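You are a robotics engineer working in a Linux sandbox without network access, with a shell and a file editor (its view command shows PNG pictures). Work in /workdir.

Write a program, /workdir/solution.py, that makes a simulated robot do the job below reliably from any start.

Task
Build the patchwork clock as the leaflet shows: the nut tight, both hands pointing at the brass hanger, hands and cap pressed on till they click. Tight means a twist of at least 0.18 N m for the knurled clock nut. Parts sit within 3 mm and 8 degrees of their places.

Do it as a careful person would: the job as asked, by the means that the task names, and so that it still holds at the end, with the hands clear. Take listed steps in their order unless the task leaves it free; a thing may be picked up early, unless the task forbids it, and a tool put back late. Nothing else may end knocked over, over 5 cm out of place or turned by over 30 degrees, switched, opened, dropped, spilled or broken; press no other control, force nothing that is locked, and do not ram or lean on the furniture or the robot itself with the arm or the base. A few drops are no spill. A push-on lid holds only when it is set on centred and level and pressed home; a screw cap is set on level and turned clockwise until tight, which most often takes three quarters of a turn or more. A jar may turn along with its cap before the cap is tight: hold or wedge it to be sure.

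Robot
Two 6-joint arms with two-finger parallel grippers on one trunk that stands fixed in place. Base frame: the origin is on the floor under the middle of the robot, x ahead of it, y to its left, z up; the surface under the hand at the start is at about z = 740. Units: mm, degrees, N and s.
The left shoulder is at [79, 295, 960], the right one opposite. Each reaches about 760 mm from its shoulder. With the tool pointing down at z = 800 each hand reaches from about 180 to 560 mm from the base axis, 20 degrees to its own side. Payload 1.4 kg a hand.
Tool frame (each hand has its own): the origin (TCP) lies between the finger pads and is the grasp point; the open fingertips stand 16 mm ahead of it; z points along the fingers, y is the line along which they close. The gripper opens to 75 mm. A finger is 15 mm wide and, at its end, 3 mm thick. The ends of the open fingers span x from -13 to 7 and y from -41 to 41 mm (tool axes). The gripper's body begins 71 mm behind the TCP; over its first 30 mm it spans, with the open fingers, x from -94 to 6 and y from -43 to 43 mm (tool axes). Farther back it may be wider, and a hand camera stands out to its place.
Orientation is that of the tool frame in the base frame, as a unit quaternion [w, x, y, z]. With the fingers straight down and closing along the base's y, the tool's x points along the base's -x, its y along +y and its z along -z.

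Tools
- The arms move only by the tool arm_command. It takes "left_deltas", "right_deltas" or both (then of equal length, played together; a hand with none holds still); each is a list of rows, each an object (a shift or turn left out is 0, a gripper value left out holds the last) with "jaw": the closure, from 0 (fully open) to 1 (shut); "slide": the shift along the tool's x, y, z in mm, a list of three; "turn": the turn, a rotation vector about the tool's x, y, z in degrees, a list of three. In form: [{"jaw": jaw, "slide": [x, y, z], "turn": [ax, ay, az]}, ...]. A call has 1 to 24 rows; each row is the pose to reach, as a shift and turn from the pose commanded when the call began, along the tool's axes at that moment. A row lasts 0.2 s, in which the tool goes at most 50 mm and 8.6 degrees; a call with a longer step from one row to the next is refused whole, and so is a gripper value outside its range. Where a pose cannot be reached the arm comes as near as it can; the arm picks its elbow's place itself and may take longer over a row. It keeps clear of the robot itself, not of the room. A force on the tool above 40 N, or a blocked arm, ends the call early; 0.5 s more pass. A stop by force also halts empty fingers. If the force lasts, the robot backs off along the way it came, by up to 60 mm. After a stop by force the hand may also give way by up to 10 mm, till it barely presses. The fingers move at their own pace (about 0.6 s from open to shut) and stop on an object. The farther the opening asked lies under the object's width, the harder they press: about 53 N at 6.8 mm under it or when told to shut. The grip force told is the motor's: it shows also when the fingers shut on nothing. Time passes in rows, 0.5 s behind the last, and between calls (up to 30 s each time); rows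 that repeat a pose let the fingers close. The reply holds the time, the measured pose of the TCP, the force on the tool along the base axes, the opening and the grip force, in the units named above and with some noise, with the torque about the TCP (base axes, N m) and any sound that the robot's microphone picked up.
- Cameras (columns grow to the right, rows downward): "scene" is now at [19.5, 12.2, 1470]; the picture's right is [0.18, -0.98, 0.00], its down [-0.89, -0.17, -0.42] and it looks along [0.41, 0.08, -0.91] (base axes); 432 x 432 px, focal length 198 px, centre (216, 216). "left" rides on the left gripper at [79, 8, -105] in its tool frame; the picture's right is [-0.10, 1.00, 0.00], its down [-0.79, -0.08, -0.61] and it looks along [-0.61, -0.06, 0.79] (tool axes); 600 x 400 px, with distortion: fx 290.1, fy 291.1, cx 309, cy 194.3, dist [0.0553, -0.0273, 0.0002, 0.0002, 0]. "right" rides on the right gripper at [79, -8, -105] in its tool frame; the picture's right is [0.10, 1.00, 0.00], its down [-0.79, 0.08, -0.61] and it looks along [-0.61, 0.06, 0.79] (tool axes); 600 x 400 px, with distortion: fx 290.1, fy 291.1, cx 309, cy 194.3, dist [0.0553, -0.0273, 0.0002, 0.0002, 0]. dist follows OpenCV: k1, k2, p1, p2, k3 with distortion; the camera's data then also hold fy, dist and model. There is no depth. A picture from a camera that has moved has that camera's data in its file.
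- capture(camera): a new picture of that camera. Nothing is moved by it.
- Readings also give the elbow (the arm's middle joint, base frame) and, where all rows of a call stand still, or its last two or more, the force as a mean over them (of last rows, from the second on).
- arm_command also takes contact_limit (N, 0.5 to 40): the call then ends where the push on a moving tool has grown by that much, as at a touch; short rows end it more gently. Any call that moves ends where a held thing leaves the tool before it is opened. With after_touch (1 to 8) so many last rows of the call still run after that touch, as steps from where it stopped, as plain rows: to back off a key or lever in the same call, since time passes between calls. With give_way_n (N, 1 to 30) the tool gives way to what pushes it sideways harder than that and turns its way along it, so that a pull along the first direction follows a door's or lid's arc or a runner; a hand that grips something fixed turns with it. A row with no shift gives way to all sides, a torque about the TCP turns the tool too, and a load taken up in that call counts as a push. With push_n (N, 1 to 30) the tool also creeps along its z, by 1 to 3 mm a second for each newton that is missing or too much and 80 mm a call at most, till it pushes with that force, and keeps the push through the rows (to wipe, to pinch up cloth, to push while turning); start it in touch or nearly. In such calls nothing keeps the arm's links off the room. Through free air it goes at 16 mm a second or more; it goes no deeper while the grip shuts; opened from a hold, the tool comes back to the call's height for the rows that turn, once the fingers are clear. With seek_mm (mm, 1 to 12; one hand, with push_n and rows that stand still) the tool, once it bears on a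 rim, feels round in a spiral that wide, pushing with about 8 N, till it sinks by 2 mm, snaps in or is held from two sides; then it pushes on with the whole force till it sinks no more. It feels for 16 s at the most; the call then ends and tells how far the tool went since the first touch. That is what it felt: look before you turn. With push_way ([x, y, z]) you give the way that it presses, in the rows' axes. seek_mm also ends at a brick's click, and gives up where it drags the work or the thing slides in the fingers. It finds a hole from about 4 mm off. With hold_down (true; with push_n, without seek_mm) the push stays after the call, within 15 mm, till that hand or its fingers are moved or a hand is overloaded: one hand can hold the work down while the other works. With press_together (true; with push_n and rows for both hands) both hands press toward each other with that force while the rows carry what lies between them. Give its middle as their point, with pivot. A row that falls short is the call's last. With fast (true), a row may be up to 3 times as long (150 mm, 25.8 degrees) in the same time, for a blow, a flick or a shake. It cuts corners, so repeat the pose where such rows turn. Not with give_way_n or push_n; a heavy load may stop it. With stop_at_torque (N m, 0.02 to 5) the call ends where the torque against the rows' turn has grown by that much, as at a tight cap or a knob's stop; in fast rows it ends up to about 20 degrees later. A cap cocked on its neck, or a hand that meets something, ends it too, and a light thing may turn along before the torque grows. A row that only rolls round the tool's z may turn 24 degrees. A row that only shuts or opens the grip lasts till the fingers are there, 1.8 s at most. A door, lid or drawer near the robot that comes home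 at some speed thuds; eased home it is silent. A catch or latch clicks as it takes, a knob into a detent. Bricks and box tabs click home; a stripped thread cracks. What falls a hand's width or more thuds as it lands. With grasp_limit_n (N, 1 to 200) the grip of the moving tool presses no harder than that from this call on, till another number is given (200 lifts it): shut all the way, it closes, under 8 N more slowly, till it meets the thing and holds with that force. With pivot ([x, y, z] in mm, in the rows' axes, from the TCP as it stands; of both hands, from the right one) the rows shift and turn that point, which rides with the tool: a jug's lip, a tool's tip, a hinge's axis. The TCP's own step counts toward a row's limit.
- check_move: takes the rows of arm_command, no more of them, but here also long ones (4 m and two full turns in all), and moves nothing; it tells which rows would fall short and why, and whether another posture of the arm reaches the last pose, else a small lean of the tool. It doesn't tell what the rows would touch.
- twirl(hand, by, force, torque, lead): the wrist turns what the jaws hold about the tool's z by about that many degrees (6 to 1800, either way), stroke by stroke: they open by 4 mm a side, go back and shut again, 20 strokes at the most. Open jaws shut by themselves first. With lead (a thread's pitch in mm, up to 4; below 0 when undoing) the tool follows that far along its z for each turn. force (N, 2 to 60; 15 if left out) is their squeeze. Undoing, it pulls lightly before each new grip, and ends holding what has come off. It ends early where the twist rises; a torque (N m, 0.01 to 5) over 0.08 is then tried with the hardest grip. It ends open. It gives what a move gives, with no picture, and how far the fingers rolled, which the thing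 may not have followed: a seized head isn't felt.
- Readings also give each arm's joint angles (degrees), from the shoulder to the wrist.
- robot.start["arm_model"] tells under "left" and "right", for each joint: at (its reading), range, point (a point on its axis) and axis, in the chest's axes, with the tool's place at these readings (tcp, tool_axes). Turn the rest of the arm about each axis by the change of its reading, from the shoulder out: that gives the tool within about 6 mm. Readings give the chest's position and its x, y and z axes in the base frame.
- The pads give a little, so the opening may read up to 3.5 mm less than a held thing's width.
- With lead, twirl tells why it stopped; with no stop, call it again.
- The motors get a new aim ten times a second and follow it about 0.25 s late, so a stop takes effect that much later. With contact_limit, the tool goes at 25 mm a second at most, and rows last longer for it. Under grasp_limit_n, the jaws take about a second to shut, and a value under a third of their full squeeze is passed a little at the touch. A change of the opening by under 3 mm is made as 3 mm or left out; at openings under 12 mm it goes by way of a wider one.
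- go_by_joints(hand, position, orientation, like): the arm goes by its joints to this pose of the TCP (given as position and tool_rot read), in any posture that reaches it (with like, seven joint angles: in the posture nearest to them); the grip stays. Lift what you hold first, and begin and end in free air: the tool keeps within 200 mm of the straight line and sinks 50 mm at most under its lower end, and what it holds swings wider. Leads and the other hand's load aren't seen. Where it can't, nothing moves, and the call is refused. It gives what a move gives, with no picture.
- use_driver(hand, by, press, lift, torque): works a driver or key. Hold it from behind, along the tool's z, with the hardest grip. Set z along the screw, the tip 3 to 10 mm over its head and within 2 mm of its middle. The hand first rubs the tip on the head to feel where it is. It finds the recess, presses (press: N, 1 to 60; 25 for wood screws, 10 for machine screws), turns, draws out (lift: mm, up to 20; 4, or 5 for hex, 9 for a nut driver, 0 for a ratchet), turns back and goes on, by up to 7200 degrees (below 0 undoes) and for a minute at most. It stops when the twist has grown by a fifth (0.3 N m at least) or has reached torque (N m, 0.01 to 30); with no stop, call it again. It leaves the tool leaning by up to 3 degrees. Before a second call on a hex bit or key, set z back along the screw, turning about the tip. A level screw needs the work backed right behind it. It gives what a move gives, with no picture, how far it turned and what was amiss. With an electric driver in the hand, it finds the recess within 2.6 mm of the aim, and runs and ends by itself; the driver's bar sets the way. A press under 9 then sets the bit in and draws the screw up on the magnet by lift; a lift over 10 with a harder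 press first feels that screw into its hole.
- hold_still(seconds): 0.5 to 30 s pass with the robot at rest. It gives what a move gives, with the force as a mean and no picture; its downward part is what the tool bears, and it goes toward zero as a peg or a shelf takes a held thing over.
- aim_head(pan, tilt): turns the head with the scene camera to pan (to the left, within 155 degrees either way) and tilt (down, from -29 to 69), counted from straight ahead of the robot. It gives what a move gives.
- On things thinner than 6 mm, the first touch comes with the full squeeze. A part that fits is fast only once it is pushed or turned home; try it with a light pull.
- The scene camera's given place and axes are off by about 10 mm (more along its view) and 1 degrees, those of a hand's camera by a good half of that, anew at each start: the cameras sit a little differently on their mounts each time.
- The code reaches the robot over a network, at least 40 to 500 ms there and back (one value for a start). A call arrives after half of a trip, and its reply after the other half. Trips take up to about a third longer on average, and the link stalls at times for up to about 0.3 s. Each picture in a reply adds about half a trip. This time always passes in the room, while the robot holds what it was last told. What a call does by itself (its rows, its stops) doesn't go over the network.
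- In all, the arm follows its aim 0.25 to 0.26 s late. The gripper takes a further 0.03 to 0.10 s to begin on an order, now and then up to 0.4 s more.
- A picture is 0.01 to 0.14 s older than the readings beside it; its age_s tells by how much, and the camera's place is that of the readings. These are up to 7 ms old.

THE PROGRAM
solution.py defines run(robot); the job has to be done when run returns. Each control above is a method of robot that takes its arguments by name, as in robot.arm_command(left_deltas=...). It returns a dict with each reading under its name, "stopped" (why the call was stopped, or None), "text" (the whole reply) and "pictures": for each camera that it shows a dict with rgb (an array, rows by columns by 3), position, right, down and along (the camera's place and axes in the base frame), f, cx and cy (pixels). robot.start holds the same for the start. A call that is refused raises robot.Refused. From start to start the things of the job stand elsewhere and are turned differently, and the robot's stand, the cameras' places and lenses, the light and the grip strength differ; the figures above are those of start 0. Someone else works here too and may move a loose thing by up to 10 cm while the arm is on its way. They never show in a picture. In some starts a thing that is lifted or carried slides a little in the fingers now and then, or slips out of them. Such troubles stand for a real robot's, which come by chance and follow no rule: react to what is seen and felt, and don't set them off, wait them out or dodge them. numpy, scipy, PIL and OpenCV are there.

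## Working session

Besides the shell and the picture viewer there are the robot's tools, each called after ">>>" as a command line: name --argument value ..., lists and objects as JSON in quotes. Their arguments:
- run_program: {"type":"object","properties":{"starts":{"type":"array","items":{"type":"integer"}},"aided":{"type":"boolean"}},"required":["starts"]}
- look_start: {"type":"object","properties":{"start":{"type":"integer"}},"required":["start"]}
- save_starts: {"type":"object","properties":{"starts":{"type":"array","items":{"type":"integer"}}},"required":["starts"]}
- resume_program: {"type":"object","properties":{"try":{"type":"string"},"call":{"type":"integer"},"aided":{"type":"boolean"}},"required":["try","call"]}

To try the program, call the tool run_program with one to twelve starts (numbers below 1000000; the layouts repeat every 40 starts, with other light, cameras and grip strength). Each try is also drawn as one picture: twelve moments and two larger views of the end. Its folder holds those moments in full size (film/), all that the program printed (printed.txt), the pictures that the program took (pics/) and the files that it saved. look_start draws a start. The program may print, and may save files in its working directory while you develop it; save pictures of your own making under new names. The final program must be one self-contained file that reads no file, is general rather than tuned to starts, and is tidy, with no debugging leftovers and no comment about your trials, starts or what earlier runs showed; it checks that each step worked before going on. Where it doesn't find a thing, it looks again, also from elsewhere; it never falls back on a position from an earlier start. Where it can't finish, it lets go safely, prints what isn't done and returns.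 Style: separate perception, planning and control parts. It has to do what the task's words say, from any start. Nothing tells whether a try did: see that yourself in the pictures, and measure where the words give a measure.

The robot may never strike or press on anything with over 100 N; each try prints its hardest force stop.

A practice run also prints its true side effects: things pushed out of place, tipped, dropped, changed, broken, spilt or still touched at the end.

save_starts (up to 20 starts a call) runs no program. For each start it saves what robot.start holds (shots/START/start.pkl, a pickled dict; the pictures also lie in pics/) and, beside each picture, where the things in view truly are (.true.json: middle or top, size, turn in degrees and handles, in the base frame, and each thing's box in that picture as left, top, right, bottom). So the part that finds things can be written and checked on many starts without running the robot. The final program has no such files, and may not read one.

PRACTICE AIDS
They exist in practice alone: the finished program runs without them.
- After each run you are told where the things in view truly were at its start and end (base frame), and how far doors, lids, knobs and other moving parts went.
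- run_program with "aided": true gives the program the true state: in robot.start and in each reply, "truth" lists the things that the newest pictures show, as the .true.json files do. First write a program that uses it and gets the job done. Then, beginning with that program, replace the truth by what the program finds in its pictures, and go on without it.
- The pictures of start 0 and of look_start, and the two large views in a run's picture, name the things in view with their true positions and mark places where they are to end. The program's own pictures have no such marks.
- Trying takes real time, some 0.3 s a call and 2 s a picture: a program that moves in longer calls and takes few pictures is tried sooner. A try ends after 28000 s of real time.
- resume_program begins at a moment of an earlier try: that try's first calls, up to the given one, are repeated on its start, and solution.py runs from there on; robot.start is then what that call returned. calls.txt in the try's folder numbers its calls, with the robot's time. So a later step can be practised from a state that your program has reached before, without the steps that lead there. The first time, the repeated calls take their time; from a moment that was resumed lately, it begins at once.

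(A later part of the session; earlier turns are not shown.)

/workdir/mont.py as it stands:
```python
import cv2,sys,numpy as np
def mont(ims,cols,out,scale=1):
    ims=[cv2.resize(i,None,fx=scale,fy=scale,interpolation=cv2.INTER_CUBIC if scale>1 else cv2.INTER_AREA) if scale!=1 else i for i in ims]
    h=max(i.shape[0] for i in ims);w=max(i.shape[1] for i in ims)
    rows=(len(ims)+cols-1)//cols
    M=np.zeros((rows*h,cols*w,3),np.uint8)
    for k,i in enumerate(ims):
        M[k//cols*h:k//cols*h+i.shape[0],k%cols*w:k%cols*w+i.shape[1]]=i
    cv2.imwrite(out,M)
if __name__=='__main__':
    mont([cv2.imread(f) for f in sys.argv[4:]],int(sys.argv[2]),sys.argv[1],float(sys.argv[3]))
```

```bash
cd /workdir && cat src/c_perception.py | sed -n 1,420p
```

```text
# ======================================================================== perception

# colour: hue, hue tolerance, least saturation, least and greatest value, all relative to the bare table
COLOURS = {"red": (0, 10, 0.36, 0.10, 9), "yellow": (51, 12, 0.42, 0.25, 9), "green": (116, 32, 0.26, 0.05, 9),
           "blue": (221, 20, 0.20, 0.10, 9), "purple": (269, 22, 0.22, 0.10, 9), "pink": (336, 14, 0.13, 0.15, 9),
           "brass": (35, 12, 0.55, 0.08, 1.2), "orange": (19, 10, 0.45, 0.08, 9), "wood": (39, 17, 0.14, 0.35, 9),
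           "cream": (48, 28, 0.045, 0.80, 9)}


def ramp(x, middle, width):
    return np.clip((x - middle) / width + 0.5, 0, 1)


def sample(image, uv):
    uv = np.asarray(uv, np.float32)
    return cv2.remap(image, uv[..., 0], uv[..., 1], cv2.INTER_LINEAR, borderMode=cv2.BORDER_REPLICATE)


def fill_hulls(outlines, shape):
    out = np.zeros(shape, np.uint8)
    for uv in outlines:
        cv2.fillConvexPoly(out, cv2.convexHull(np.round(np.clip(uv, -3000, 3000) * 8).astype(np.int32)), 1, shift=3)
    return out


def table_colour(rgb, guess=None):
    """The colour of the bare table: the commonest light grey in the picture."""
    pixels = rgb[:260:4, ::4].reshape(-1, 3).astype(float) + 1
    white = np.ones(3) if guess is None else guess / guess.mean()
    for tolerance in ((0.22, 0.10, 0.05) if guess is None else (0.07,)):
        balanced = pixels / white
        grey = pixels[(np.ptp(balanced, axis=1) < tolerance * balanced.max(1)) & (balanced.min(1) > 75)]
        if len(grey) < 150:
            return np.full(3, 190.0) if guess is None else guess
        colour = np.median(grey, axis=0)
        white = colour / colour.mean()
    return colour


class View:
    """A hand camera's picture, with the joint readings and the poses of the tool and the camera."""

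    def __init__(self, picture, reading, tool, mount, opening, white):
        self.fx, self.fy = picture["f"], picture.get("fy", picture["f"])
        self.cx, self.cy = picture["cx"], picture["cy"]
        self.dist = np.array(picture.get("dist", np.zeros(5)), float)
        self.picture, self.raw = picture, picture["rgb"]
        self.size = np.array(self.raw.shape[1::-1])
        self.reading, self.opening = reading, opening
        level = table_colour(self.raw, white).mean() / white.mean()
        self.rgb = (self.raw / (white * level)).astype(np.float32)
        self.hsv = cv2.cvtColor(cv2.GaussianBlur(self.rgb, (0, 0), 0.6), cv2.COLOR_RGB2HSV)
        self.place(tool, mount)

    def place(self, tool, mount):
        self.tool, self.camera = tool, tool @ mount
        pixels = np.stack(np.meshgrid(*(np.arange(1.5, size, 4) for size in self.size)), -1)
        spots = [self.on_plane(pixels, min(height, self.camera.p[2])) for height in PLATFORM_HEIGHTS]
        beyond = np.min([np.maximum(s[:, 0] - PLATFORM_FRONT, abs(s[:, 1]) - PLATFORM_END) for s in spots], axis=0)
        beyond = cv2.resize(beyond.reshape(len(pixels), -1), self.raw.shape[1::-1])
        patches = cv2.connectedComponents(((self.likeness("black") > 0.5) & (beyond < 18)).astype(np.uint8))[1]
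        joined = np.isin(patches, patches[beyond < -10]) & (patches > 0)
        self.platform = (beyond < -10) | (cv2.dilate(joined.astype(np.uint8), np.ones((5, 5))) > 0)

    def local(self, points):
        return (np.asarray(points, float) - self.camera.p) @ self.camera.R

    def lens(self, X):
        """Pixels of points given in the camera's axes."""
        depth = np.maximum(X[..., 2], 5.0)
        x, y = X[..., 0] / depth, X[..., 1] / depth
        r2 = np.minimum(x * x + y * y, 2.2)
        k1, k2, p1, p2, k3 = self.dist
        gain = 1 + r2 * (k1 + r2 * (k2 + r2 * k3))
        return np.stack([self.fx * (x * gain + 2 * p1 * x * y + p2 * (r2 + 2 * x * x)) + self.cx,
                         self.fy * (y * gain + p1 * (r2 + 2 * y * y) + 2 * p2 * x * y) + self.cy], -1)

    def project(self, points):
        return self.lens(self.local(points))

    def rays(self, uv):
        matrix = np.array([[self.fx, 0, self.cx], [0, self.fy, self.cy], [0, 0, 1]])
        flat = cv2.undistortPoints(np.asarray(uv, float).reshape(-1, 1, 2), matrix, self.dist).reshape(-1, 2)
        return np.c_[flat, np.ones(len(flat))] @ self.camera.R.T

    def on_plane(self, uv, height):
        """Where the rays of these pixels meet a level plane; far away for rays that miss it."""
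        rays = self.rays(uv)
        return self.camera.p + rays * ((height - self.camera.p[2]) / np.minimum(rays[:, 2:], -0.02))

    def inside(self, uv, border=4):
        return np.all((uv > border) & (uv < self.size - 1 - border), axis=-1)

    def mask(self, solids, grow=0):
        """The pixels that convex solids, given in the room's frame, cover."""
        out = fill_hulls([self.project(solid) for solid in solids], self.raw.shape[:2])
        if grow:
            out = cv2.dilate(out, cv2.getStructuringElement(cv2.MORPH_ELLIPSE, (2 * grow + 1,) * 2))
        return out > 0

    def hidden(self, solids=(), grow=3):
        """The pixels behind the robot's platform, the gripper or the given solids."""
        return self.platform | self.mask([self.tool(s) for s in gripper_solids(self.opening)] + list(solids), grow)

    def covered(self, mask, uv):
        ij = np.clip(np.round(uv).astype(int), 0, self.size - 1)
        return mask[ij[..., 1], ij[..., 0]]

    def likeness(self, colour):
        """For each pixel, from 0 to 1, how much it looks like this colour."""
        hue, saturation, value = np.moveaxis(self.hsv, 2, 0)
        if colour in ("black", "blacker than shade"):
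            light = ramp(value, 0.48, 0.3) if colour == "black" else ramp(np.log(value + 0.02), -1.2, 2.0)
            return (1 - light) * (1 - ramp(saturation * value, 0.13, 0.08))
        if colour == "dark":
            around = cv2.blur(cv2.morphologyEx(value, cv2.MORPH_CLOSE, np.ones((35, 35))), (15, 15))
            return 1 - ramp(value / (around + 0.01), 0.62, 0.6)
        centre, tolerance, least, darkest, lightest = COLOURS[colour]
        like = ramp(tolerance - abs(wrap(hue - centre)), 0, 0.6 * tolerance) * ramp(saturation, least, 0.7 * least)
        like *= ramp(value, darkest, 0.1) * (1 - ramp(value, lightest, 0.2))
        if colour == "cream":
            like *= 1 - ramp(saturation, 0.25, 0.06)
        return like


def outline_samples(view, solid, pose, spacing):
    """Points along a convex solid's outline in the picture: in its own frame, as pixels, and outward normals."""
    X = view.local(pose(solid))
    flat = X[:, :2] / np.maximum(X[:, 2:], 5.0) * view.fx
    corners = cv2.convexHull(flat.astype(np.float32), returnPoints=False, clockwise=False).ravel()
    ring = np.r_[corners, corners[0]]
    run = np.r_[0, np.cumsum(np.linalg.norm(np.diff(flat[ring], axis=0), axis=1))]
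    at = np.linspace(0, run[-1], int(np.clip(run[-1] / spacing, 8, 250)), endpoint=False) + 0.3
    edge = np.clip(np.searchsorted(run, at) - 1, 0, len(corners) - 1)
    along = solid[ring[edge + 1]] - solid[ring[edge]]
    points = solid[ring[edge]] + along * ((at - run[edge]) / (np.diff(run)[edge] + 1e-9))[:, None]
    uv = view.project(pose(points))
    tangent = view.project(pose(points + 0.01 * along)) - uv
    tangent /= np.linalg.norm(tangent, axis=1, keepdims=True) + 1e-12
    return points, uv, np.c_[tangent[:, 1], -tangent[:, 0]]


def find_edges(view, likeness, uv, normals, reach):
    """How far along each normal the likeness ends (pixels), and whether it clearly does; with none, any edge will do."""
    step = 0.25
    offsets = np.arange(-reach - 2, reach + 2 + step, step)
    path = uv[:, None] + normals[:, None] * offsets[None, :, None]
    colour = sample(view.rgb, path)
    slope = np.linalg.norm(colour[:, 11:-5] - colour[:, 5:-11], axis=2)
    if likeness is None:
        fall = worth = np.ones_like(slope)
    else:
        like = sample(likeness, path)
        fall = like[:, :-16] - like[:, 16:]
        worth = np.maximum(fall, 0) * (1.1 - like[:, 16:]) ** 2
    offsets = offsets[8:-8]
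    best = (worth * slope * (1 - 0.3 * abs(offsets) / reach)).argmax(1)
    rows = np.arange(len(uv))
    peak = slope[rows, best]
    weight = np.maximum(slope - 0.6 * peak[:, None], 0) * (abs(offsets - offsets[best][:, None]) < 1.3)
    shift = (weight * offsets).sum(1) / (weight.sum(1) + 1e-9)
    return shift, (fall[rows, best] > 0.24) & (peak > 0.04) & (best > 0) & (best < len(offsets) - 1)


class Feature:
    """A convex solid whose outline shows against a different colour, unless the given pixels hide it."""

    def __init__(self, solid, likeness, hidden, spacing=2.5):
        self.solid, self.likeness, self.hidden, self.spacing = solid, likeness, hidden, spacing


class Fit:
    """A fitted pose, the share of the visible outline that agrees with it, and how firmly it is fixed."""

    def __init__(self, pose, agreement=0.0, points=0, visible=0.0, information=None):
        self.pose, self.agreement, self.points, self.visible = pose, agreement, points, visible
        self.information = np.zeros((6, 6)) if information is None else information


def match_outlines(view, features_at, pose, reach):
    """Model points, the edge pixels found for them, their normals, and the counts in view and in all."""
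    found, in_view, total = [], 0, 0
    for feature in features_at(pose):
        points, uv, normals = outline_samples(view, feature.solid, pose, feature.spacing)
        total += len(uv)
        keep = view.inside(uv) & ~view.covered(feature.hidden, uv)
        if not keep.any():
            continue
        points, uv, normals = points[keep], uv[keep], normals[keep]
        in_view += len(uv)
        shift, clear = find_edges(view, feature.likeness, uv, normals, reach)
        edges = uv + normals * shift[:, None]
        clear &= ~view.covered(feature.hidden, edges)
        found.append(np.c_[points, edges, normals][clear])
    found = np.vstack(found) if found else np.zeros((0, 7))
    return found[:, :3], found[:, 3:5], found[:, 5:], in_view, total


def fit_outlines(view, features_at, start, spread, reaches=(6, 3, 2), axes=np.eye(3)):
    """Refines a pose until the features' outlines lie on the picture's edges.

    spread: how far it may lie from the start, as three shifts (mm) and three turns (degrees) along the axes.
    """
    pixel_noise = 0.7
    both = np.kron(np.eye(2), axes)
    stiffness = both @ np.diag(1 / np.square(spread)) @ both.T
    pose, fit = start, Fit(start)
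    for reach in reaches:
        points, edges, normals, in_view, total = match_outlines(view, features_at, pose, reach)
        if len(points) < 6:
            return Fit(pose, visible=in_view / max(total, 1))

        def misfit(trial):
            return ((view.project(trial(points)) - edges) * normals).sum(1)

        for scale in (reach / 2, reach / 3, reach / 4):
            error = misfit(pose)
            J = np.column_stack([(misfit(pose.nudged(0.02 * axis)) - error) / 0.02 for axis in np.eye(6)])
            weight = 1 / (1 + (error / scale) ** 2) / pixel_noise ** 2
            information = J.T @ (J * weight[:, None])
            pull = J.T @ (weight * error) + stiffness @ start.step_to(pose)
            pose = pose.nudged(-np.linalg.solve(information + stiffness, pull))
        agreeing = int((abs(misfit(pose)) < 0.9).sum())
        fit = Fit(pose, agreeing / in_view, agreeing, in_view / total, information)
    return fit


def part_features(view, kind, hidden):
    """A function that lists the outlines of a part at a given pose."""
    if kind is MEDALLION:
        foot, face = (cylinder(kind.radius, height, height, 36) for height in (0, kind.height))
        hole = Feature(cylinder(kind.hole, kind.height, kind.height, 16), view.likeness("dark"), hidden, 1.2)
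        return lambda pose: [hole, Feature(face, None, hidden, 3.5),
                             Feature(foot, None, hidden | view.mask([pose(face)], 2), 3.5)]
    like = view.likeness("blacker than shade" if kind.is_hand else kind.colour)

    def features_at(pose):
        if len(kind.solids) == 1:
            return [Feature(kind.solids[0], like, hidden, 2.5 if kind.is_petal else 1.5)]
        hub, blade = kind.solids
        return [Feature(hub, like, hidden | view.mask([pose(blade)], 2), 1.2),
                Feature(blade, like, hidden | view.mask([pose(hub)], 2))]
    return features_at


def fit_part(view, kind, start, spread, behind=(), reaches=(6, 3, 2), axes=np.eye(3)):
    """Fits a part near a given pose; behind: solids that may hide some of it."""
    return fit_outlines(view, part_features(view, kind, view.hidden(behind, 2)), start, spread, reaches, axes)


def apparent_shift(view, solid, pose, other):
    """How far apart (mm, across the line of sight) a solid's corners show in two poses."""
    pixels = np.sqrt(np.square(view.project(pose(solid)) - view.project(other(solid))).sum(1).mean())
    return float(pixels * view.local(pose.p)[2] / view.fx)


def seated_pose(view, kind, pose, behind):
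    """A part's pose if the picture shows it in the given one, a hand perhaps a little turned; else None."""
    starts = [pose @ level_pose([0, 0, 0], yaw) for yaw in (range(-24, 25, 6) if kind.is_hand else [0])]
    fit = max((fit_part(view, kind, start, [1.5, 1.5, 1.5, 3, 3, 3], behind, (8, 4, 2)) for start in starts),
              key=lambda fit: fit.points * fit.agreement)
    if kind.is_petal:                                   # its pattern may have drawn the outline away
        close = fit_part(view, kind, pose, [0.3, 0.3, 0.3, 0.5, 0.5, 0.5], behind, (2, 2))
        fit = close if close.agreement > 0.6 * fit.agreement else fit
    seen = Pose(fit.pose.p, pose.R) if kind.is_hand else fit.pose
    return fit.pose if fit.agreement > 0.45 and apparent_shift(view, kind.solids[0], pose, seen) < 2.6 else None


def fit_plate(view, start, spread, built=(), others=(), reaches=(6, 3, 2)):
    """Fits the plate by its rim, hanger, bare ribs and seated petals.

    built: the kinds and seats of the parts on it; others: solids in the room that may hide some of it.
    """
    petals = [(kind, seat) for kind, seat in built if kind.is_petal]
    petals.sort(key=lambda petal: np.linalg.norm(start(petal[1].p) - view.camera.p))
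    middle = SHAFT + [solid for kind, seat in built if not kind.is_petal for solid in kind.at(seat)]
    like = {colour: view.likeness(colour) for colour in {"wood", "dark", "brass"} | {k.colour for k, _ in petals}}

    def features_at(pose):
        hidden = view.hidden([pose(solid) for solid in middle] + list(others))
        features = []
        for kind, seat in petals:
            features.append(Feature(seat(PETAL_BODY), like[kind.colour], hidden, 5))
            hidden = hidden | view.mask([pose(seat(PETAL_BODY))], 2)
        return features + [Feature(rib, like["dark"], hidden) for rib in RIBS] + [
            Feature(PLATE_DISC, like["wood"], hidden | view.mask([pose(HANGER)], 3), 5),
            Feature(HANGER, like["brass"], hidden | view.mask([pose(PLATE_DISC)], 3), 4)]
    return fit_outlines(view, features_at, start, spread, reaches)


def refit_plate(view, level, built, others=()):
    """Fits a plate that may have been nudged since it was last seen in this level pose."""
    fits = []
    for shift in ([0, 0, 0], [12, 0, 0], [-12, 0, 0], [0, 12, 0], [0, -12, 0]):
        fits.append(fit_plate(view, level.shifted(shift), [5, 5, 4, 0.5, 0.5, 1.5], built, others, (24, 12, 6, 3, 2)))
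        if fits[-1].agreement > 0.6:
            break
    return max(fits, key=lambda fit: fit.agreement)


def find_plate(view, around, reach, built=()):
    """Looks for the plate within reach of a point: a coloured disc on the bare table, then its turn."""
    cell, hidden = 4.0, view.hidden()
    steps = np.arange(-reach - 120, reach + 121, cell)
    grid = np.stack(np.meshgrid(around[0] + steps, around[1] + steps, [FACE_HEIGHT], indexing="ij"), -1)[:, :, 0]

    def evidence(image, points):
        uv = view.project(points)
        seen = view.inside(uv) & ~view.covered(hidden, uv)
        return (2 * sample(image, uv.reshape(-1, uv.shape[-2], 2)).reshape(seen.shape) - 1) * seen

    radius = np.hypot(*np.meshgrid(*[np.arange(-120, 121, cell)] * 2))
    pattern = ((radius > 35) & (radius < 90)) - 1.3 * ((radius > 101) & (radius < 120))
    scores = cv2.matchTemplate(evidence(ramp(view.hsv[..., 1], 0.14, 0.08), grid).astype(np.float32),
                               pattern.astype(np.float32), cv2.TM_CCORR) / abs(pattern).sum()
    marks = [("brass", np.array([[x, y, -2] for x in (103, 110, 117) for y in (-7, 7)]))]
    for rib, seat in zip(RIBS, PETAL_SEATS):
        seated = [kind.colour for kind, place in built if place is seat]
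        marks.append((seated[0], seat([[0, 0, 11], [15, 0, 11]])) if seated
                     else ("dark", seat([[-1, 0, 4], [9, 0, 4]])))
    like = {colour: cv2.GaussianBlur(view.likeness(colour), (0, 0), 1.5) for colour, _ in marks}
    shifts = np.array([[x, y, 0] for x in range(-9, 10, 3) for y in range(-9, 10, 3)])
    turns = np.array([rot_z(yaw) for yaw in range(0, 360, 3)])
    best = None
    for _ in range(3):
        row, column = np.unravel_index(scores.argmax(), scores.shape)
        if scores[row, column] < 0.25:
            break
        scores[max(row - 15, 0):row + 15, max(column - 15, 0):column + 15] = -1
        middles = grid[row + 30, column + 30] + shifts
        votes = sum(evidence(like[colour], middles[:, None, None] + points @ turns.transpose(0, 2, 1)).sum(2)
                    for colour, points in marks)
        shift, turn = np.unravel_index(votes.argmax(), votes.shape)
        fit = fit_plate(view, Pose(middles[shift], turns[turn]), [20, 20, 20, 5, 5, 5], built, (), (8, 5, 3, 2))
        if fit.agreement > 0.55 and fit.visible > 0.3 and (best is None or fit.points > best.points):
            best = fit
    return best


def hanger_votes(view, plate):
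    """For each of the twelve hours of a plate's pose, how much brass shows beyond the rim."""
    points = np.array([[x, y, -2] for x in (104, 109, 114, 119) for y in (-7, 7)])
    uv = view.project(plate(np.array([points @ seat.R.T for seat in PETAL_SEATS])))
    seen = view.inside(uv) & ~view.covered(view.hidden([plate(PLATE_DISC)]), uv)
    return ((2 * sample(view.likeness("brass"), uv) - 1) * seen).mean(1)


def nearest_hour(plate, yaw):
    """A plate's pose, turned by whole hours to point as nearly as it can in a given direction."""
    return plate @ level_pose([0, 0, 0], 30 * round(wrap(yaw - plate.yaw) / 30))


def plate_in_views(views, expected, built):
    """The plate near its expected pose, turned as the hanger shows or else as expected; None if it is not there."""
    fits = [(view, fit) for view in views for fit in [find_plate(view, expected.p, 130, built)] if fit]
    if not fits:
        return None
    plate = nearest_hour(max(fits, key=lambda sighting: sighting[1].points)[1].pose, expected.yaw)
    votes = sum(hanger_votes(view, nearest_hour(fit.pose, plate.yaw)) for view, fit in fits) + 0.5 * np.eye(12)[0]
    return plate @ Pose(R=PETAL_SEATS[votes.argmax()].R)


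def fit_fingers(views, nominal):
    """The camera's pose on the tool, from where the two fingers show in its pictures."""
    a, b = FINGER_EDGES[:-1], FINGER_EDGES[1:]
    counts = np.array([5, 5, 16, 4, 4, 8, 5, 8])
    points = np.vstack([np.linspace(p, q, 2 * n + 1)[1::2] for p, q, n in zip(a, b, counts)])
    along = np.repeat(b - a, counts, axis=0)
    blacks = [view.likeness("black") for view in views]

    def outline(view, mount):
        to_camera = mount.inverse()
        uv, ahead = (np.vstack([view.lens(to_camera(f)) for f in finger_points(p, view.opening)])
                     for p in (points, points + 0.01 * along))
        tangent = (ahead - uv) / np.linalg.norm(ahead - uv, axis=1, keepdims=True)
        return uv, np.c_[tangent[:, 1], -tangent[:, 0]] * np.repeat([1, -1], len(points))[:, None]

    def contrast(mount):
        total = 0.0
        for view, black in zip(views, soft):
            uv, normals = outline(view, mount)
            total += (sample(black, (uv - 3 * normals)[None]) - sample(black, (uv + 3 * normals)[None])).sum()
        return total

    soft = [cv2.GaussianBlur(black, (0, 0), 2.5) for black in blacks]
    grid = np.arange(-15, 16, 3.0)
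    mount = max((nominal.shifted([x, y, z]) for x in grid for y in grid for z in grid), key=contrast)
    spread = np.array([6, 6, 6, 0.5, 0.5, 0.5])
    for reach in (7, 3, 2):
        matches = []
        for view, black in zip(views, blacks):
            uv, normals = outline(view, mount)
            shift, clear = find_edges(view, black, uv, normals, reach)
            matches.append((uv + normals * shift[:, None], normals * clear[:, None]))

        def misfit(x):
            trial = nominal.nudged(x[:6])
            errors = [((outline(view, trial)[0] - edges) * normals).sum(1) + x[6] * normals.any(1)
                      for view, (edges, normals) in zip(views, matches)]
            return np.r_[np.concatenate(errors), 0.5 * x[:6] / spread, x[6]]
        found = least_squares(misfit, np.r_[nominal.step_to(mount), 0], loss="cauchy", f_scale=reach / 5)
        mount = nominal.nudged(found.x[:6])
    return mount


def blobs(mask, least):
    """The pixels (column, row) of each connected patch of at least so many."""
    count, labels, stats, _ = cv2.connectedComponentsWithStats(mask.astype(np.uint8))
    for label in range(1, count):
        left, top, width, height, area = stats[label]
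        if area >= least:
            yield np.argwhere(labels[top:top + height, left:left + width] == label)[:, ::-1] + [left, top]


def patch_pose(view, kind, pixels, height):
    """The level pose in which a part lying at this height best explains a patch of pixels."""
    spots = view.on_plane(pixels, height + (1.5 if kind.colour == "black" else kind.height / 2))[:, :2]
    middle = spots.mean(0)
    if kind.is_round:
```

```bash
cd /workdir && W=230 ./lg 042_start42 "." 938 1002 | cut -c1-230 | head -110; ls runs/042_start42/pics | awk -F_ '$1>=940 && $1<=1140' | tr '\n' ' '
```

```text
[941 1983s] CHECKPOINT 941 plan hour hand
[941 1983s] PLAN (hour hand, right, lean, -25, exact, False, cramp 7, from, [ 194.46, -269.84, 740. ], to, [ 280.25, -117.75, 740. ], RELAY, q, [19., 33., 45., 38., -2., -6.], [44., 53., 1., 61., -3., -8.] 0.8s
[942 1989s] travel miss left [-0.45 -0.45 1.13 -0.22 -0.39 -0.27]
[943 1989s] TEXT check_move None every row is in reach
[943 1989s] can_reach True
[943 1989s] PICK
[944 1990s] in step right
[946 1999s] travel miss right [ 1.83 1.31 -0.5 0.15 -0.42 0.02]
[947 1999s] sight [-0.59 1.09 -0.01 0. 0. -0.24]
[948 2002s] line miss [ 0.98 0.25 0.3 -0.08 -0.17 -0.08] F [ 0.45 -1.64 2.66]
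[949 2002s] fit hour hand ag 0.83 n 77 vis 0.61 [-0.02 0.49 -0.02] [-0.09 -0.01 -0.17]
[950 2004s] line miss [ 1.73 0.61 0.7 0.04 -0.24 0.07] F [ 0.43 -1.15 2.8 ]
[951 2006s] step J4- want -1.71 got -1.71 (bias -0.03 lag -0.12 others 0.21
[952 2008s] step J1+ want 0.37 got 0.21 (bias 0.00 lag 0.04 others 0.04
[952 2008s] poised in 2 [0.38 0.24] gap 4.6
[953 2010s] sink left 7.41 None
[954 2010s] fit hour hand ag 0.00 n 0 vis 0.55 [0. 0. 0.] [0. 0. 0.]
[955 2012s] step J2- want -3.42 got -3.80 (bias -0.05 lag 0.14 others 0.28
[956 2014s] step J4- want -1.40 got -1.28 (bias -0.05 lag -0.09 others 0.12
[956 2014s] poised in 2 [0.07 0.59] gap 4.7
[957 2016s] sink left 2.80 None
[958 2016s] fit hour hand ag 0.00 n 0 vis 0.00 [0. 0. 0.] [0. 0. 0.]
[959 2018s] step J2- want -3.20 got -3.46 (bias -0.00 lag 0.09 others 0.10
[960 2020s] step J4- want -1.04 got -0.63 (bias -0.11 lag -0.03 others 0.05
[961 2022s] step J4- want -0.40 got -0.50 (bias -0.09 lag -0.05 others 0.06
[962 2024s] step J4- want 0.11 got 0.30 (bias -0.13 lag -0.02 others 0.04
[963 2026s] step J4- want -0.19 got 0.11 (bias -0.19 lag 0.04 others 0.03
[964 2028s] step J4- want -0.30 got -0.15 (bias -0.22 lag 0.07 others 0.07
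[965 2030s] step J4- want -0.12 got -0.00 (bias -0.24 lag 0.10 others 0.08
[965 2030s] poised in 7 [0.35 0.3 ] gap 4.5
[966 2032s] sink left 3.64 None
[967 2032s] fit hour hand ag 0.00 n 0 vis 0.00 [0. 0. 0.] [0. 0. 0.]
[968 2034s] squeeze 0.0
[970 2038s] SET_DOWN
[971 2042s] travel miss right [ 0.75 0.42 -0.48 0.15 -0.24 -0.19]
[972 2042s] fit hour hand ag 0.00 n 0 vis 0.37 [0. 0. 0.] [0. 0. 0.]
[972 2042s] fit hour hand ag 0.00 n 0 vis 0.32 [0. 0. 0.] [0. 0. 0.]
[972 2042s] fit hour hand ag 0.00 n 0 vis 0.44 [0. 0. 0.] [0. 0. 0.]
[972 2042s] fit hour hand ag 0.00 n 0 vis 0.26 [0. 0. 0.] [0. 0. 0.]
[972 2042s] fit hour hand ag 0.00 n 0 vis 0.55 [0. 0. 0.] [0. 0. 0.]
[972 2042s] fit hour hand ag 0.00 n 0 vis 0.39 [0. 0. 0.] [0. 0. 0.]
[972 2042s] fit hour hand ag 0.00 n 0 vis 0.38 [0. 0. 0.] [0. 0. 0.]
[972 2042s] fit hour hand ag 0.00 n 0 vis 0.37 [0. 0. 0.] [0. 0. 0.]
[972 2042s] fit hour hand ag 0.00 n 0 vis 0.37 [0. 0. 0.] [0. 0. 0.]
[972 2042s] TROUBLE in measure the hour hand does not show in the fingers
[972 2042s] FREE_HANDS
[973 2044s] in step left
[975 2049s] SET_DOWN
[976 2051s] travel miss right [ 0.74 0.57 -1.61 0.02 -0.03 -0.18]
[977 2053s] line miss [-0.69 0.28 -0.39 0.05 0.24 -0.19] F [-0.67 -1.75 2.48]
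[978 2055s] sink left 5.88 [ 28.78 219.1 -22.79] rv[ 1.26 -0.74 -59.16]
[978 2055s] RELEASE
[985 2068s] REVIEW_PLATE
[985 2068s] LOOK_AROUND
[986 2074s] travel miss right [-0.52 -0.47 0.91 0.22 -0.45 -0.14]
[988 2080s] travel miss left [ 0.32 -0.42 0.77 -0.24 -0.3 -0.04]
[990 2085s] travel miss left [-0.53 -2.43 -0.06 -0.35 -0.11 0.67]
[992 2090s] travel miss left [ 0.93 -1.27 1.54 0.14 -0.11 0.04]
[993 2090s] fit plate ag 0.80 n 196 vis 0.36
[993 2090s] fit plate ag 0.77 n 248 vis 0.35
[993 2090s] fit plate ag 0.77 n 168 vis 0.38
[993 2090s] fit plate ag 0.80 n 197 vis 0.36
[993 2090s] fit plate ag 0.78 n 250 vis 0.35
[993 2090s] fit plate ag 0.76 n 166 vis 0.38
[993 2090s] fit nut ag 0.90 n 38 vis 0.86 [ 0.23 0.46 -0.31] [ 0.2 -0.37 0.15]
[993 2090s] fit nut ag 0.98 n 63 vis 0.93 [ 0.56 -0.47 0.85] [-0.6 -0.15 -0.32]
[993 2090s] fit nut ag 0.91 n 32 vis 0.83 [ 0.08 -0.46 -0.38] [-2.35 -0.05 -0.21]
[993 2090s] SEATED nut True 3 
[993 2090s] SEARCH
[993 2090s] INSPECT
[993 2090s] LOOK_AROUND
[994 2097s] travel miss left [ 0.01 1.53 -0.04 0.06 0.04 0.04]
[995 2097s] in step right
[996 2102s] travel miss right [ 0.91 -0.71 1.44 -0.34 -0.08 -0.11]
[998 2107s] travel miss right [ 0.49 2.83 -0.23 0.79 -0.03 -0.41]
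[1000 2112s] travel miss right [-0.42 0.15 0.1 0. 0.35 0.2 ]
[1001 2112s] fit hour hand ag 1.00 n 10 vis 0.36 [-2.26 -7.48 -4.76] [-0.31 0.55 1.71]
[1001 2112s] fit hour hand ag 0.00 n 0 vis 0.35 [-0.51 -0.86 1.26] [ 8.15 -5.92 -12.86]
[1001 2112s] fit hour hand ag 0.75 n 9 vis 0.43 [-2.25 -6.42 -4.68] [1.49 1. 1.74]
[1001 2112s] fit hour hand ag 0.00 n 0 vis 0.52 [-0.77 -1.18 1.28] [ 3.26 -2.38 -4.99]
[1001 2112s] fit hour hand ag 0.61 n 11 vis 0.56 [-1.15 0.81 -2.64] [ -6.63 -10.15 -1.14]
[1001 2112s] fit hour hand ag 0.00 n 0 vis 0.61 [0. 0. 0.] [0. 0. 0.]
[1001 2112s] fit hour hand ag 0.74 n 14 vis 0.59 [-0.6 -0.06 -1.23] [-1.17 -0.47 1.27]
[1001 2112s] fit hour hand ag 0.00 n 0 vis 0.61 [0. 0. 0.] [0. 0. 0.]
[1001 2112s] fit hour hand ag 0.65 n 11 vis 0.61 [ 0.05 -1.68 -0.01] [1.33 1.45 2.34]
[1001 2112s] fit hour hand ag 0.00 n 0 vis 0.41 [0. 0. 0.] [0. 0. 0.]
[1001 2112s] fit hour hand ag 0.71 n 12 vis 0.59 [-0.41 -0.51 1.18] [0.96 2.21 0.78]
[1001 2112s] fit hour hand ag 0.00 n 0 vis 0.37 [0. 0. 0.] [0. 0. 0.]
[1001 2112s] fit hour hand ag 0.81 n 17 vis 0.66 [ 0.1 4.33 -0.12] [ 3.97 10.71 -7.94]
[1001 2112s] fit hour hand ag 0.00 n 0 vis 0.61 [0. 0. 0.] [0. 0. 0.]
[1001 2112s] fit hour hand ag 0.86 n 18 vis 0.66 [-0.03 0.29 -0.04] [ 1.33 0.86 -0.97]
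[1001 2112s] fit hour hand ag 0.00 n 0 vis 0.62 [0. 0. 0.] [0. 0. 0.]
[1001 2112s] fit hour hand ag 0.87 n 13 vis 0.52 [-1.9 -7.24 -6.16] [ 8.48 -0.75 12.1 ]
[1001 2112s] fit hour hand ag 0.00 n 0 vis 0.42 [0. 0. 0.] [0. 0. 0.]
[1001 2112s] fit hour hand ag 0.82 n 14 vis 0.57 [-0.15 -0.37 -0.3 ] [ 2.26 -2.31 2.45]
[1001 2112s] fit hour hand ag 0.00 n 0 vis 0.52 [0. 0. 0.] [0. 0. 0.]
[1001 2112s] fit hour hand ag 0.00 n 0 vis 0.38 [0. 0. 0.] [0. 0. 0.]
[1001 2112s] fit hour hand ag 0.00 n 0 vis 0.44 [0. 0. 0.] [0. 0. 0.]
[1001 2112s] fit hour hand ag 0.00 n 0 vis 0.38 [0. 0. 0.] [0. 0. 0.]
[1001 2112s] fit hour hand ag 0.00 n 0 vis 0.44 [0. 0. 0.] [0. 0. 0.]
[1001 2112s] fit hour hand ag 0.71 n 12 vis 0.53 [-1.8 2.72 -5.19] [ -3.31 -10.55 -1.33]
[1001 2112s] fit hour hand ag 0.00 n 0 vis 0.61 [0. 0. 0.] [0. 0. 0.]
[1001 2112s] fit hour hand ag 0.65 n 13 vis 0.62 [-0.48 0.46 -0.92] [-2.02 -2.01 -0.06]
[1001 2112s] fit hour hand ag 0.00 n 0 vis 0.61 [0. 0. 0.] [0. 0. 0.]
[1001 2112s] fit hour hand ag 0.80 n 16 vis 0.61 [-0.9 -4.76 -2.85] [ 14.99 -14.1 11.53]
[1001 2112s] fit hour hand ag 0.00 n 0 vis 0.37 [0. 0. 0.] [0. 0. 0.]
[1001 2112s] fit hour hand ag 0.76 n 16 vis 0.60 [-0.19 0.02 -0.32] [ 2.06 -1.33 1.87]
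[1001 2112s] fit hour hand ag 0.00 n 0 vis 0.41 [0. 0. 0.] [0. 0. 0.]
[1001 2112s] fit hour hand ag 0.38 n 25 vis 0.74 [-2.18 0.74 1.38] [1.55 4.68 7.47]
[1001 2112s] fit hour hand ag 0.47 n 27 vis 0.75 [ 3.35 0.44 -0.13] [-15.06 2.55 15.24]
1009_right.json 1009_right.png 1011_right.json 1011_right.png 1016_right.json 1016_right.png 1020_right.json 1020_right.png 1029_right.json 1029_right.png 1035_right.json 1035_right.png 1052_left.json 1052_left.png 1054_left.json 1054_left.png 1056_left.json 1056_left.png 1060_right.json 1060_right.png 1062_right.json 1062_right.png 1064_right.json 1064_right.png 1070_left.json 1070_left.png 1073_left.json 1073_left.png 1075_left.json 1075_left.png 1078_left.json 1078_left.png 1080_left.json 1080_left.png 1082_left.json 1082_left.png 1084_left.json 1084_left.png 1086_left.json 1086_left.png 1088_left.json 1088_left.png 1091_left.json 1091_left.png 1093_left.json 1093_left.png 1095_left.json 1095_left.png 1098_left.json 1098_left.png 1100_left.json 1100_left.png 1102_left.json 1102_left.png 1105_left.json 1105_left.png 1109_right.json 1109_right.png 1111_right.json 1111_right.png 1113_right.json 1113_right.png 1115_right.json 1115_right.png 1117_right.json 1117_right.png 1119_right.json 1119_right.png 1123_right.json 1123_right.png 1125_right.json 1125_right.png 1127_right.json 1127_right.png 1130_right.json 1130_right.png 1133_right.json 1133_right.png 1135_right.json 1135_right.png 1137_right.json 1137_right.png 1140_right.json 1140_right.png 946_left.json 946_left.png 958_left.json 958_left.png 968_left.json 968_left.png 979_left.json 979_left.png 989_left.json 989_left.png 
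```

```bash
cd /workdir && sed -n 420,680p src/c_perception.py
```

```text
    if kind.is_round:
        return [level_pose([*middle, height], 0)]
    axis = np.linalg.eigh(np.cov((spots - middle).T))[1][:, 1]
    if kind.is_petal:
        return [level_pose([*(middle - 3.8 * rot_z(yaw)[:2, 0]), height], yaw)
                for yaw in bearing(axis) + np.array([0, 180, 30, 210, -30, 150])]
    poses = []
    for way in (axis, -axis):
        end = ((spots - middle) @ way).min()
        poses.append(level_pose([*(middle + way * (end + 10)), height], bearing(way)))
    return poses


class Patch:
    """Connected pixels of one colour, cut out of a picture together with their surroundings."""

    BORDER = 40

    def __init__(self, view, pixels, hidden):
        self.view, self.middle, self.area = view, pixels.mean(0), len(pixels)
        self.corner = np.maximum(pixels.min(0) - self.BORDER, 0)
        (left, top), (right, bottom) = self.corner, pixels.max(0) + self.BORDER
        self.open = ~hidden[top:bottom, left:right]
        self.mask = np.zeros_like(self.open)
        self.mask[pixels[:, 1] - top, pixels[:, 0] - left] = True

    def overlap(self, solids):
        """Intersection over union of the patch and the outline of some solids."""
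        model = fill_hulls([self.view.project(solid) - self.corner for solid in solids], self.mask.shape) > 0
        model &= self.open
        return np.count_nonzero(model & self.mask) / np.count_nonzero(model | self.mask)

    def share_of(self, kind, spot):
        """The patch's size over that of a part lying level at a spot."""
        return self.area / max(self.view.mask(kind.at(Pose(spot - UP * kind.height / 2))).sum(), 1)


def colour_mask(view, kind, hidden):
    """The open pixels of a part's colour, with the white stripes and dots of a petal's pattern filled in."""
    mask = ((view.likeness(kind.colour) > 0.5) & ~hidden).astype(np.uint8)
    width = int(np.clip(7 * view.fx / (view.camera.p[2] - TABLE_HEIGHT), 5, 17)) | 1 if kind.is_petal else 1
    return (cv2.morphologyEx(mask, cv2.MORPH_CLOSE, np.ones((width, width))) > 0) & ~hidden


def find_tape(views):
    """The pose, with y along it and x away from the robot, of a long yellow strip on the table; None if none shows."""
    strips = []
    for view in views:
        for pixels in blobs(colour_mask(view, PETALS[PETAL_COLOURS.index("yellow")], view.hidden()), 100):
            spots = view.on_plane(pixels, TABLE_HEIGHT)[:, :2]
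            spots = spots[np.linalg.norm(spots - view.camera.p[:2], axis=1) < 300]
            if len(spots) > 100:
                width, length = np.sqrt(12 * abs(np.linalg.eigvalsh(np.cov(spots.T))))
                strips += [spots] if width < 24 and length > 100 else []
    if not strips:
        return None
    *along, x, y = cv2.fitLine(np.vstack(strips).astype(np.float32), cv2.DIST_HUBER, 0, 0.01, 0.01).ravel()
    return level_pose([x, y, TABLE_HEIGHT], bearing(along) % 180 - 90)


def find_parts(view, kind, height, wanted, behind=()):
    """Every fit of this kind of part lying level at the given height, at places that wanted(point) accepts."""
    hidden = view.hidden(behind)
    if kind is MEDALLION:
        candidates = (view.hsv[..., 2] < 0.75 * cv2.blur(view.hsv[..., 2], (15, 15))) & ~hidden
    else:
        candidates = colour_mask(view, kind, hidden)
    features_at = part_features(view, kind, hidden)
    fits = []
    for pixels in blobs(candidates, 4 if kind is MEDALLION else 12):
        spot = view.on_plane(pixels.mean(0), height + kind.height)[0]
        if not wanted(spot):
            continue
        if kind is MEDALLION:
            start = level_pose(spot - UP * kind.height, 0)
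            hole = view.mask([start(cylinder(kind.hole, kind.height, kind.height))]).sum()
            if not 0.25 * hole < len(pixels) < 2.0 * hole:
                continue
        else:
            patch = Patch(view, pixels, hidden)
            if not 0.3 < patch.share_of(kind, spot) < 2.5:
                continue
            start = max(patch_pose(view, kind, pixels, height), key=lambda pose: patch.overlap(kind.at(pose)))
        spread = [10, 10, kind.depth_spread, 0.3, 0.3, 0.1 if kind.is_round else 30]
        fit = fit_outlines(view, features_at, start, spread, (8, 4, 2, 2) if kind.is_petal else (5, 3, 2))
        if kind is not MEDALLION and patch.overlap(kind.at(fit.pose)) < 0.5:
            continue
        if fit.agreement > (0.7 if kind is MEDALLION else 0.45) and fit.visible > 0.45 and abs(fit.pose.p[2] - height) < 8:
            fits.append(fit)
    return fits


def crossing(patches):
    """The point nearest to the rays through some patches, and by how far it misses the farthest."""
    rays = [patch.view.rays(patch.middle)[0] for patch in patches]
    across = np.array([np.eye(3) - np.outer(ray, ray) / (ray @ ray) for ray in rays])
    origins = np.array([patch.view.camera.p for patch in patches])
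    point = np.linalg.solve(across.sum(0) + 1e-6 * np.eye(3), np.einsum("nij,nj->i", across, origins))
    return point, np.linalg.norm(np.einsum("nij,nj->ni", across, point - origins), axis=1).max()


def fit_patches(kind, patches, point):
    """The pose, at any tilt, in which a part near a point best explains its patches, and how well it does."""
    def score(pose):
        solids = kind.at(pose)
        sunk = max(TABLE_HEIGHT - 2 - min(solid[:, 2].min() for solid in solids), 0)
        return np.mean([patch.overlap(solids) for patch in patches]) - 0.01 * sunk - 0.0003 * pose.tilt

    def improved(pose):
        for size in (4.0, 2.0, 1.0, 0.5):
            steps = np.vstack([np.eye(6), -np.eye(6)]) * [size, size, size, 3 * size, 3 * size, 3 * size]
            for _ in range(10):
                trial = max([pose] + [pose.nudged(step) for step in steps], key=score)
                if trial is pose:
                    break
                pose = trial
        return pose

    tilts = [np.eye(3)] + [from_rotvec(tilt * rot_z(way)[:, 0]) for tilt in (20, 40, 60, 85) for way in range(0, 360, 45)]
    turns = [tilt @ rot_z(yaw) for tilt in tilts for yaw in range(0, 360, 360 if kind.is_round else 20)]
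    starts = sorted((Pose(point - R @ kind.middle, R) for R in turns), key=score)
    views = [patch.view for patch in patches]
    fits = [fit_in_views(views, kind, improved(start)) for start in starts[-8:]]
    return max((((agreement + score(pose)) / 2, pose) for agreement, pose in fits), key=lambda fit: fit[0])


def fit_in_views(views, kind, pose):
    """Refines a pose by the part's outlines in several pictures; also gives how well they agree with it."""
    camera_noise = np.diag(np.square([1.5, 1.5, 1.5, 1, 1, 1]))
    for spread in ([5, 5, 5, 12, 12, 12], [3, 3, 3, 6, 6, 6]):
        fits = [fit_part(view, kind, pose, spread, (), (6, 4, 2)) for view in views]
        fits = [fit for fit in fits if fit.visible > 0.5]
        weights = [fit.agreement ** 4 * np.linalg.inv(np.linalg.inv(fit.information + 1e-4 * np.eye(6)) + camera_noise)
                   for fit in fits]
        pull = sum((weight @ pose.step_to(fit.pose) for weight, fit in zip(weights, fits)), np.zeros(6))
        pose = pose.nudged(np.linalg.solve(sum(weights) + 0.002 * np.eye(6), pull))
    return sum(fit.agreement for fit in fits) / (len(fits) + 0.3), pose


def shows_slot(view, kind, pose):
    """From 1 to -1: whether the picture shows the dark slot in the underside of a petal, where it should."""
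    facing = pose.R[:, 2] @ unit(pose.p - view.camera.p)
    uv = view.project(pose([[[x, y, 0] for x in range(-3, 12, 2)] for y in np.arange(-8, 8.1, 1)]))
    if not kind.is_petal or facing < 0.3 or not view.inside(uv).all() or view.covered(view.hidden(), uv).any():
        return 0.0
    across = np.percentile(sample(view.hsv[..., 2], uv), 70, axis=1)
    return float(2 * ramp(1 - across[4:-4].min() / min(across[:4].max(), across[-4:].max()), 0.33, 0.2) - 1)


def right_side_up(views, kind, pose, likely_up):
    """A pose or its overturned twin: as a petal's slot tells, or else the one that is nearer to what is likely."""
    twin = kind.overturned(pose)
    votes = sum(shows_slot(view, kind, pose) - shows_slot(view, kind, twin) for view in views)
    return pose if votes + 0.5 * pose.R[:, 2] @ likely_up > 0 else twin


def find_strays(views, kind, known, plate):
    """Poses, the likeliest first, of parts that lie anyhow, from pictures of one place taken from several sides.

    known: the solids of things that look alike but are accounted for.
    """
    patches = []
    for view in views:
        hidden = view.hidden(known)
        patches.append([Patch(view, pixels, hidden) for pixels in blobs(colour_mask(view, kind, hidden), 12)])
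    found, tried = [], []
    for these, those in itertools.combinations(patches, 2):
        for pair in itertools.product(these, those):
            point, miss = crossing(pair)
            on_plate = flat_distance(point, plate.p) < PLATE_RADIUS + kind.radius
            if (miss > 6 or not -8 < point[2] - TABLE_HEIGHT < (85 if on_plate else kind.height + 14)
                    or any(np.linalg.norm(point - other) < 12 for other in tried)
                    or not all(0.25 < patch.share_of(kind, point) < 2.2 for patch in pair)):
                continue
            tried.append(point)
            nearest = [min(some, key=lambda p: np.linalg.norm(p.view.project(point) - p.middle))
                       for some in patches if some]
            found.append(fit_patches(kind, [p for p in nearest if p in pair or crossing([*pair, p])[1] < 9], point))
    poses = []
    for score, pose in sorted(found, key=lambda f: -f[0]):
        if score > 0.55 and all(np.linalg.norm(pose(kind.middle) - other(kind.middle)) > 12 for other in poses):
            poses.append(pose)
    return poses


class Sighting:
    """The fits of one kind of part at one place on the table, from several pictures."""

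    def __init__(self, kind):
        self.kind, self.weights, self.poses, self.slants = kind, [], [], []

    def add(self, view, fit):
        sight = fit.pose.p - view.camera.p
        self.weights.append((fit.agreement * fit.visible) ** 2 * 300 / np.linalg.norm(sight))
        self.slants.append(sight[:2] / -sight[2])
        self.poses.append(Pose(view.camera.p + sight * (TABLE_HEIGHT - view.camera.p[2]) / sight[2], fit.pose.R))

    @property
    def pose(self):
        best = self.poses[np.argmax(self.weights)]
        return level_pose(best.p, best.yaw)

    @property
    def is_sure(self):
        """Whether it showed well from different sides, and lies at the table's height by its parallax."""
        slants = self.slants - np.mean(self.slants, axis=0)
        parallax, drift = np.square(slants).sum(), (slants * [pose.p[:2] for pose in self.poses]).sum()
        return sum(self.weights) > 0.5 and parallax > 0.01 and abs(drift) < 10 * parallax


def gather_sightings(views, kinds, plate, behind):
    """The parts that the pictures show on the table, the surest first; behind(kind): solids that may hide them."""
    sightings = []
    for view, kind in itertools.product(views, kinds):
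        def wanted(point):
            return (np.linalg.norm(point - view.camera.p) < 620 and point[0] < 850 and abs(point[1]) < 720
                    and flat_distance(point, plate.p) > PLATE_RADIUS - 10)

        for fit in find_parts(view, kind, TABLE_HEIGHT, wanted, behind(kind)):
            same = [seen for seen in sightings if seen.kind is kind and flat_distance(seen.pose.p, fit.pose.p) < 18]
            if not same:
                same = [Sighting(kind)]
                sightings += same
            same[0].add(view, fit)
    return sorted(sightings, key=lambda seen: (not seen.is_sure, -sum(seen.weights)))


def calibrate(arms, sightings):
    """Each arm's kinematics and the plate's pose, from (arm, view, fit) sightings of the level plate.

    Also gives the sightings that agree with these; the others date from before or after the plate was moved.
    """
    def terms_of(arm, view, fit):
        lever = np.eye(6)
        lever[:3, 3:] = np.radians(np.cross(np.eye(3), fit.pose.p - view.camera.p).T)
        arm_noise = np.diag(np.square([0.6, 0.6, 0.6, 0.12, 0.12, 0.12]))
        noise = np.linalg.inv(fit.information + 1e-3 * np.eye(6)) * 4 + lever @ arm_noise @ lever.T
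        return arm, view.reading, view.tool.inverse() @ fit.pose, np.linalg.inv(np.linalg.cholesky(noise))

    def models(x):
        return [Kinematics(arm.side, Kinematics.USUAL_OFFSETS + Kinematics.OFFSET_SPREADS * deviations)
                for arm, deviations in zip(arms, x[3:].reshape(-1, 6))]

    def misses(x, terms):
        level, kin = level_pose([x[0], x[1], FACE_HEIGHT], x[2]), dict(zip(arms, models(x)))
        return [level.step_to(kin[arm].forward(reading + kin[arm].offsets) @ seen) for arm, reading, seen, _ in terms]

    def misfit(x):
        return np.concatenate([term[3] @ miss for term, miss in zip(terms, misses(x, terms))] + [x[3:]])

    x = np.zeros(3 + 6 * len(arms))
    while sightings:
        terms = [terms_of(*sighting) for sighting in sightings]
        x[:3] = np.r_[np.median([fit.pose.p[:2] for _, _, fit in sightings], axis=0), sightings[0][2].pose.yaw]
        x = least_squares(misfit, x, loss="soft_l1", f_scale=2).x
        off = np.linalg.norm(np.array(misses(x, terms))[:, :2], axis=1)
        if off.max() < 7:
            break
        sightings = [sighting for sighting, miss in zip(sightings, off) if miss < max(7, 0.8 * off.max())]
    return models(x), level_pose([x[0], x[1], FACE_HEIGHT], x[2]), sightings
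```

```bash
cd /workdir && cat zoom.py; cat dev.py; cat ed.py
```

```text
"""zoom.py run:call[,call] ... [-l colour] : crops round the fingers, optionally with a likeness map"""
from dev import *
args=sys.argv[1:];col=None;box=(200,90,440,290)
if '-l' in args: i=args.index('-l');col=args[i+1];del args[i:i+2]
if '-b' in args: i=args.index('-b');box=eval(args[i+1]);del args[i:i+2]
ims=[];sc=400/(box[2]-box[0])
for a in args:
    run,ns=a.split(':');R=replies(run)
    for n in map(int,ns.split(',')):
        while not R[n].get('pictures'): n+=1
        b=state_before(run,max(n,min(checkpoints(run))));side=list(R[n]['pictures'])[0];v=view_of(b.arms[side=='right'],R[n])
        cut=lambda im:cv2.resize(np.ascontiguousarray(im[box[1]:box[3],box[0]:box[2]]),None,fx=sc,fy=sc,interpolation=cv2.INTER_CUBIC)
        im=cut((np.clip(v.rgb/1.3,0,1)**.7*255).astype(np.uint8)[...,::-1]);cv2.putText(im,f'{run[4:]} {n}',(3,14),0,.5,(0,0,255));ims.append(im)
        if col: ims.append(cut(np.dstack([(v.likeness(col)*255).astype(np.uint8)]*3)))
while len(ims)%4: ims.append(ims[0]*0)
cv2.imwrite('tmp/a.png',np.vstack([np.hstack(ims[k:k+4]) for k in range(0,len(ims),4)]))
import glob,pickle,json,sys
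_src=''.join(open(f).read() for f in sorted(glob.glob('/workdir/src/*.py')))
exec(compile(_src,'SRC','exec'))
open('/workdir/tmp/SRC.py','w').write(_src)
from mont import mont
np.set_printoptions(precision=2,suppress=True,linewidth=200)
def rundir(run): return sorted(glob.glob(f'/workdir/runs/{run}*'),key=len)[0]
def load(run): return pickle.load(open(glob.glob(f'/workdir/runs/{run}*/log.pkl')[0],'rb'))
def draw(view,items,scale=3):
    im=cv2.resize(np.ascontiguousarray(view.raw[...,::-1]),None,fx=scale,fy=scale,interpolation=cv2.INTER_CUBIC)
    for solids,pose,col in items:
        for s in solids:
            u=(view.project(pose(s))+.5)*scale-.5
            cv2.polylines(im,[cv2.convexHull(np.round(np.clip(u,-9000,9000)*8).astype(np.int32))],True,col,1,cv2.LINE_AA,3)
    return im
def crop(im,view,p,w,h,scale=3):
    u=(view.project(p)*scale).astype(int);x=int(np.clip(u[0]-w//2,0,im.shape[1]-w));y=int(np.clip(u[1]-h//2,0,im.shape[0]-h));return im[y:y+h,x:x+w]
exec(open('/workdir/harness.py').read())
def replies(run):
    f=open(rundir(run)+'/replies.pkl','rb');out={}
    while True:
        try: n,name,kw,r=pickle.load(f)
        except EOFError: return out
        r['name'],r['kw']=name,kw
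        if name=='capture': r={**{k:v for k,v in out[n-1].items() if k.startswith(('left','right'))},**r}
        out[n]=r
def state(run,n): return load_state(open(f'{rundir(run)}/state_{n}.pkl','rb').read())
def view_of(arm,r):
    arm.note(r);p=dict(r['pictures'][arm.side]);p['rgb']=cv2.imdecode(p['rgb'],1)
    return View(p,arm.reading,arm.tool,arm.mount,arm.opening,arm.white)
import os,re as _re
def checkpoints(run): return sorted(int(_re.search(r'\d+',f)[0]) for f in os.listdir(rundir(run)) if f.startswith('state'))
def state_before(run,n): return state(run,max(c for c in checkpoints(run) if c<=n))
def sub(f,a,b,cnt=1):
    s=open(f).read();assert a in s,(f,a);open(f,'w').write(s.replace(a,b,cnt))
def between(f,a,b,new):
    s=open(f).read();i=s.index(a);j=s.index(b,i) if b else len(s);open(f,'w').write(s[:i]+new+s[j:])
A,B,C,D,E,F=['/workdir/src/'+n for n in ('a_geometry.py','b_shapes.py','c_perception.py','d_planning.py','e_control.py','f_task.py')]
```

```bash
cd /workdir && python zoom.py 042_start42:947,949,954,958,967,972,1138,1170 -b 0,0,600,400
```

```text
(no output)
```

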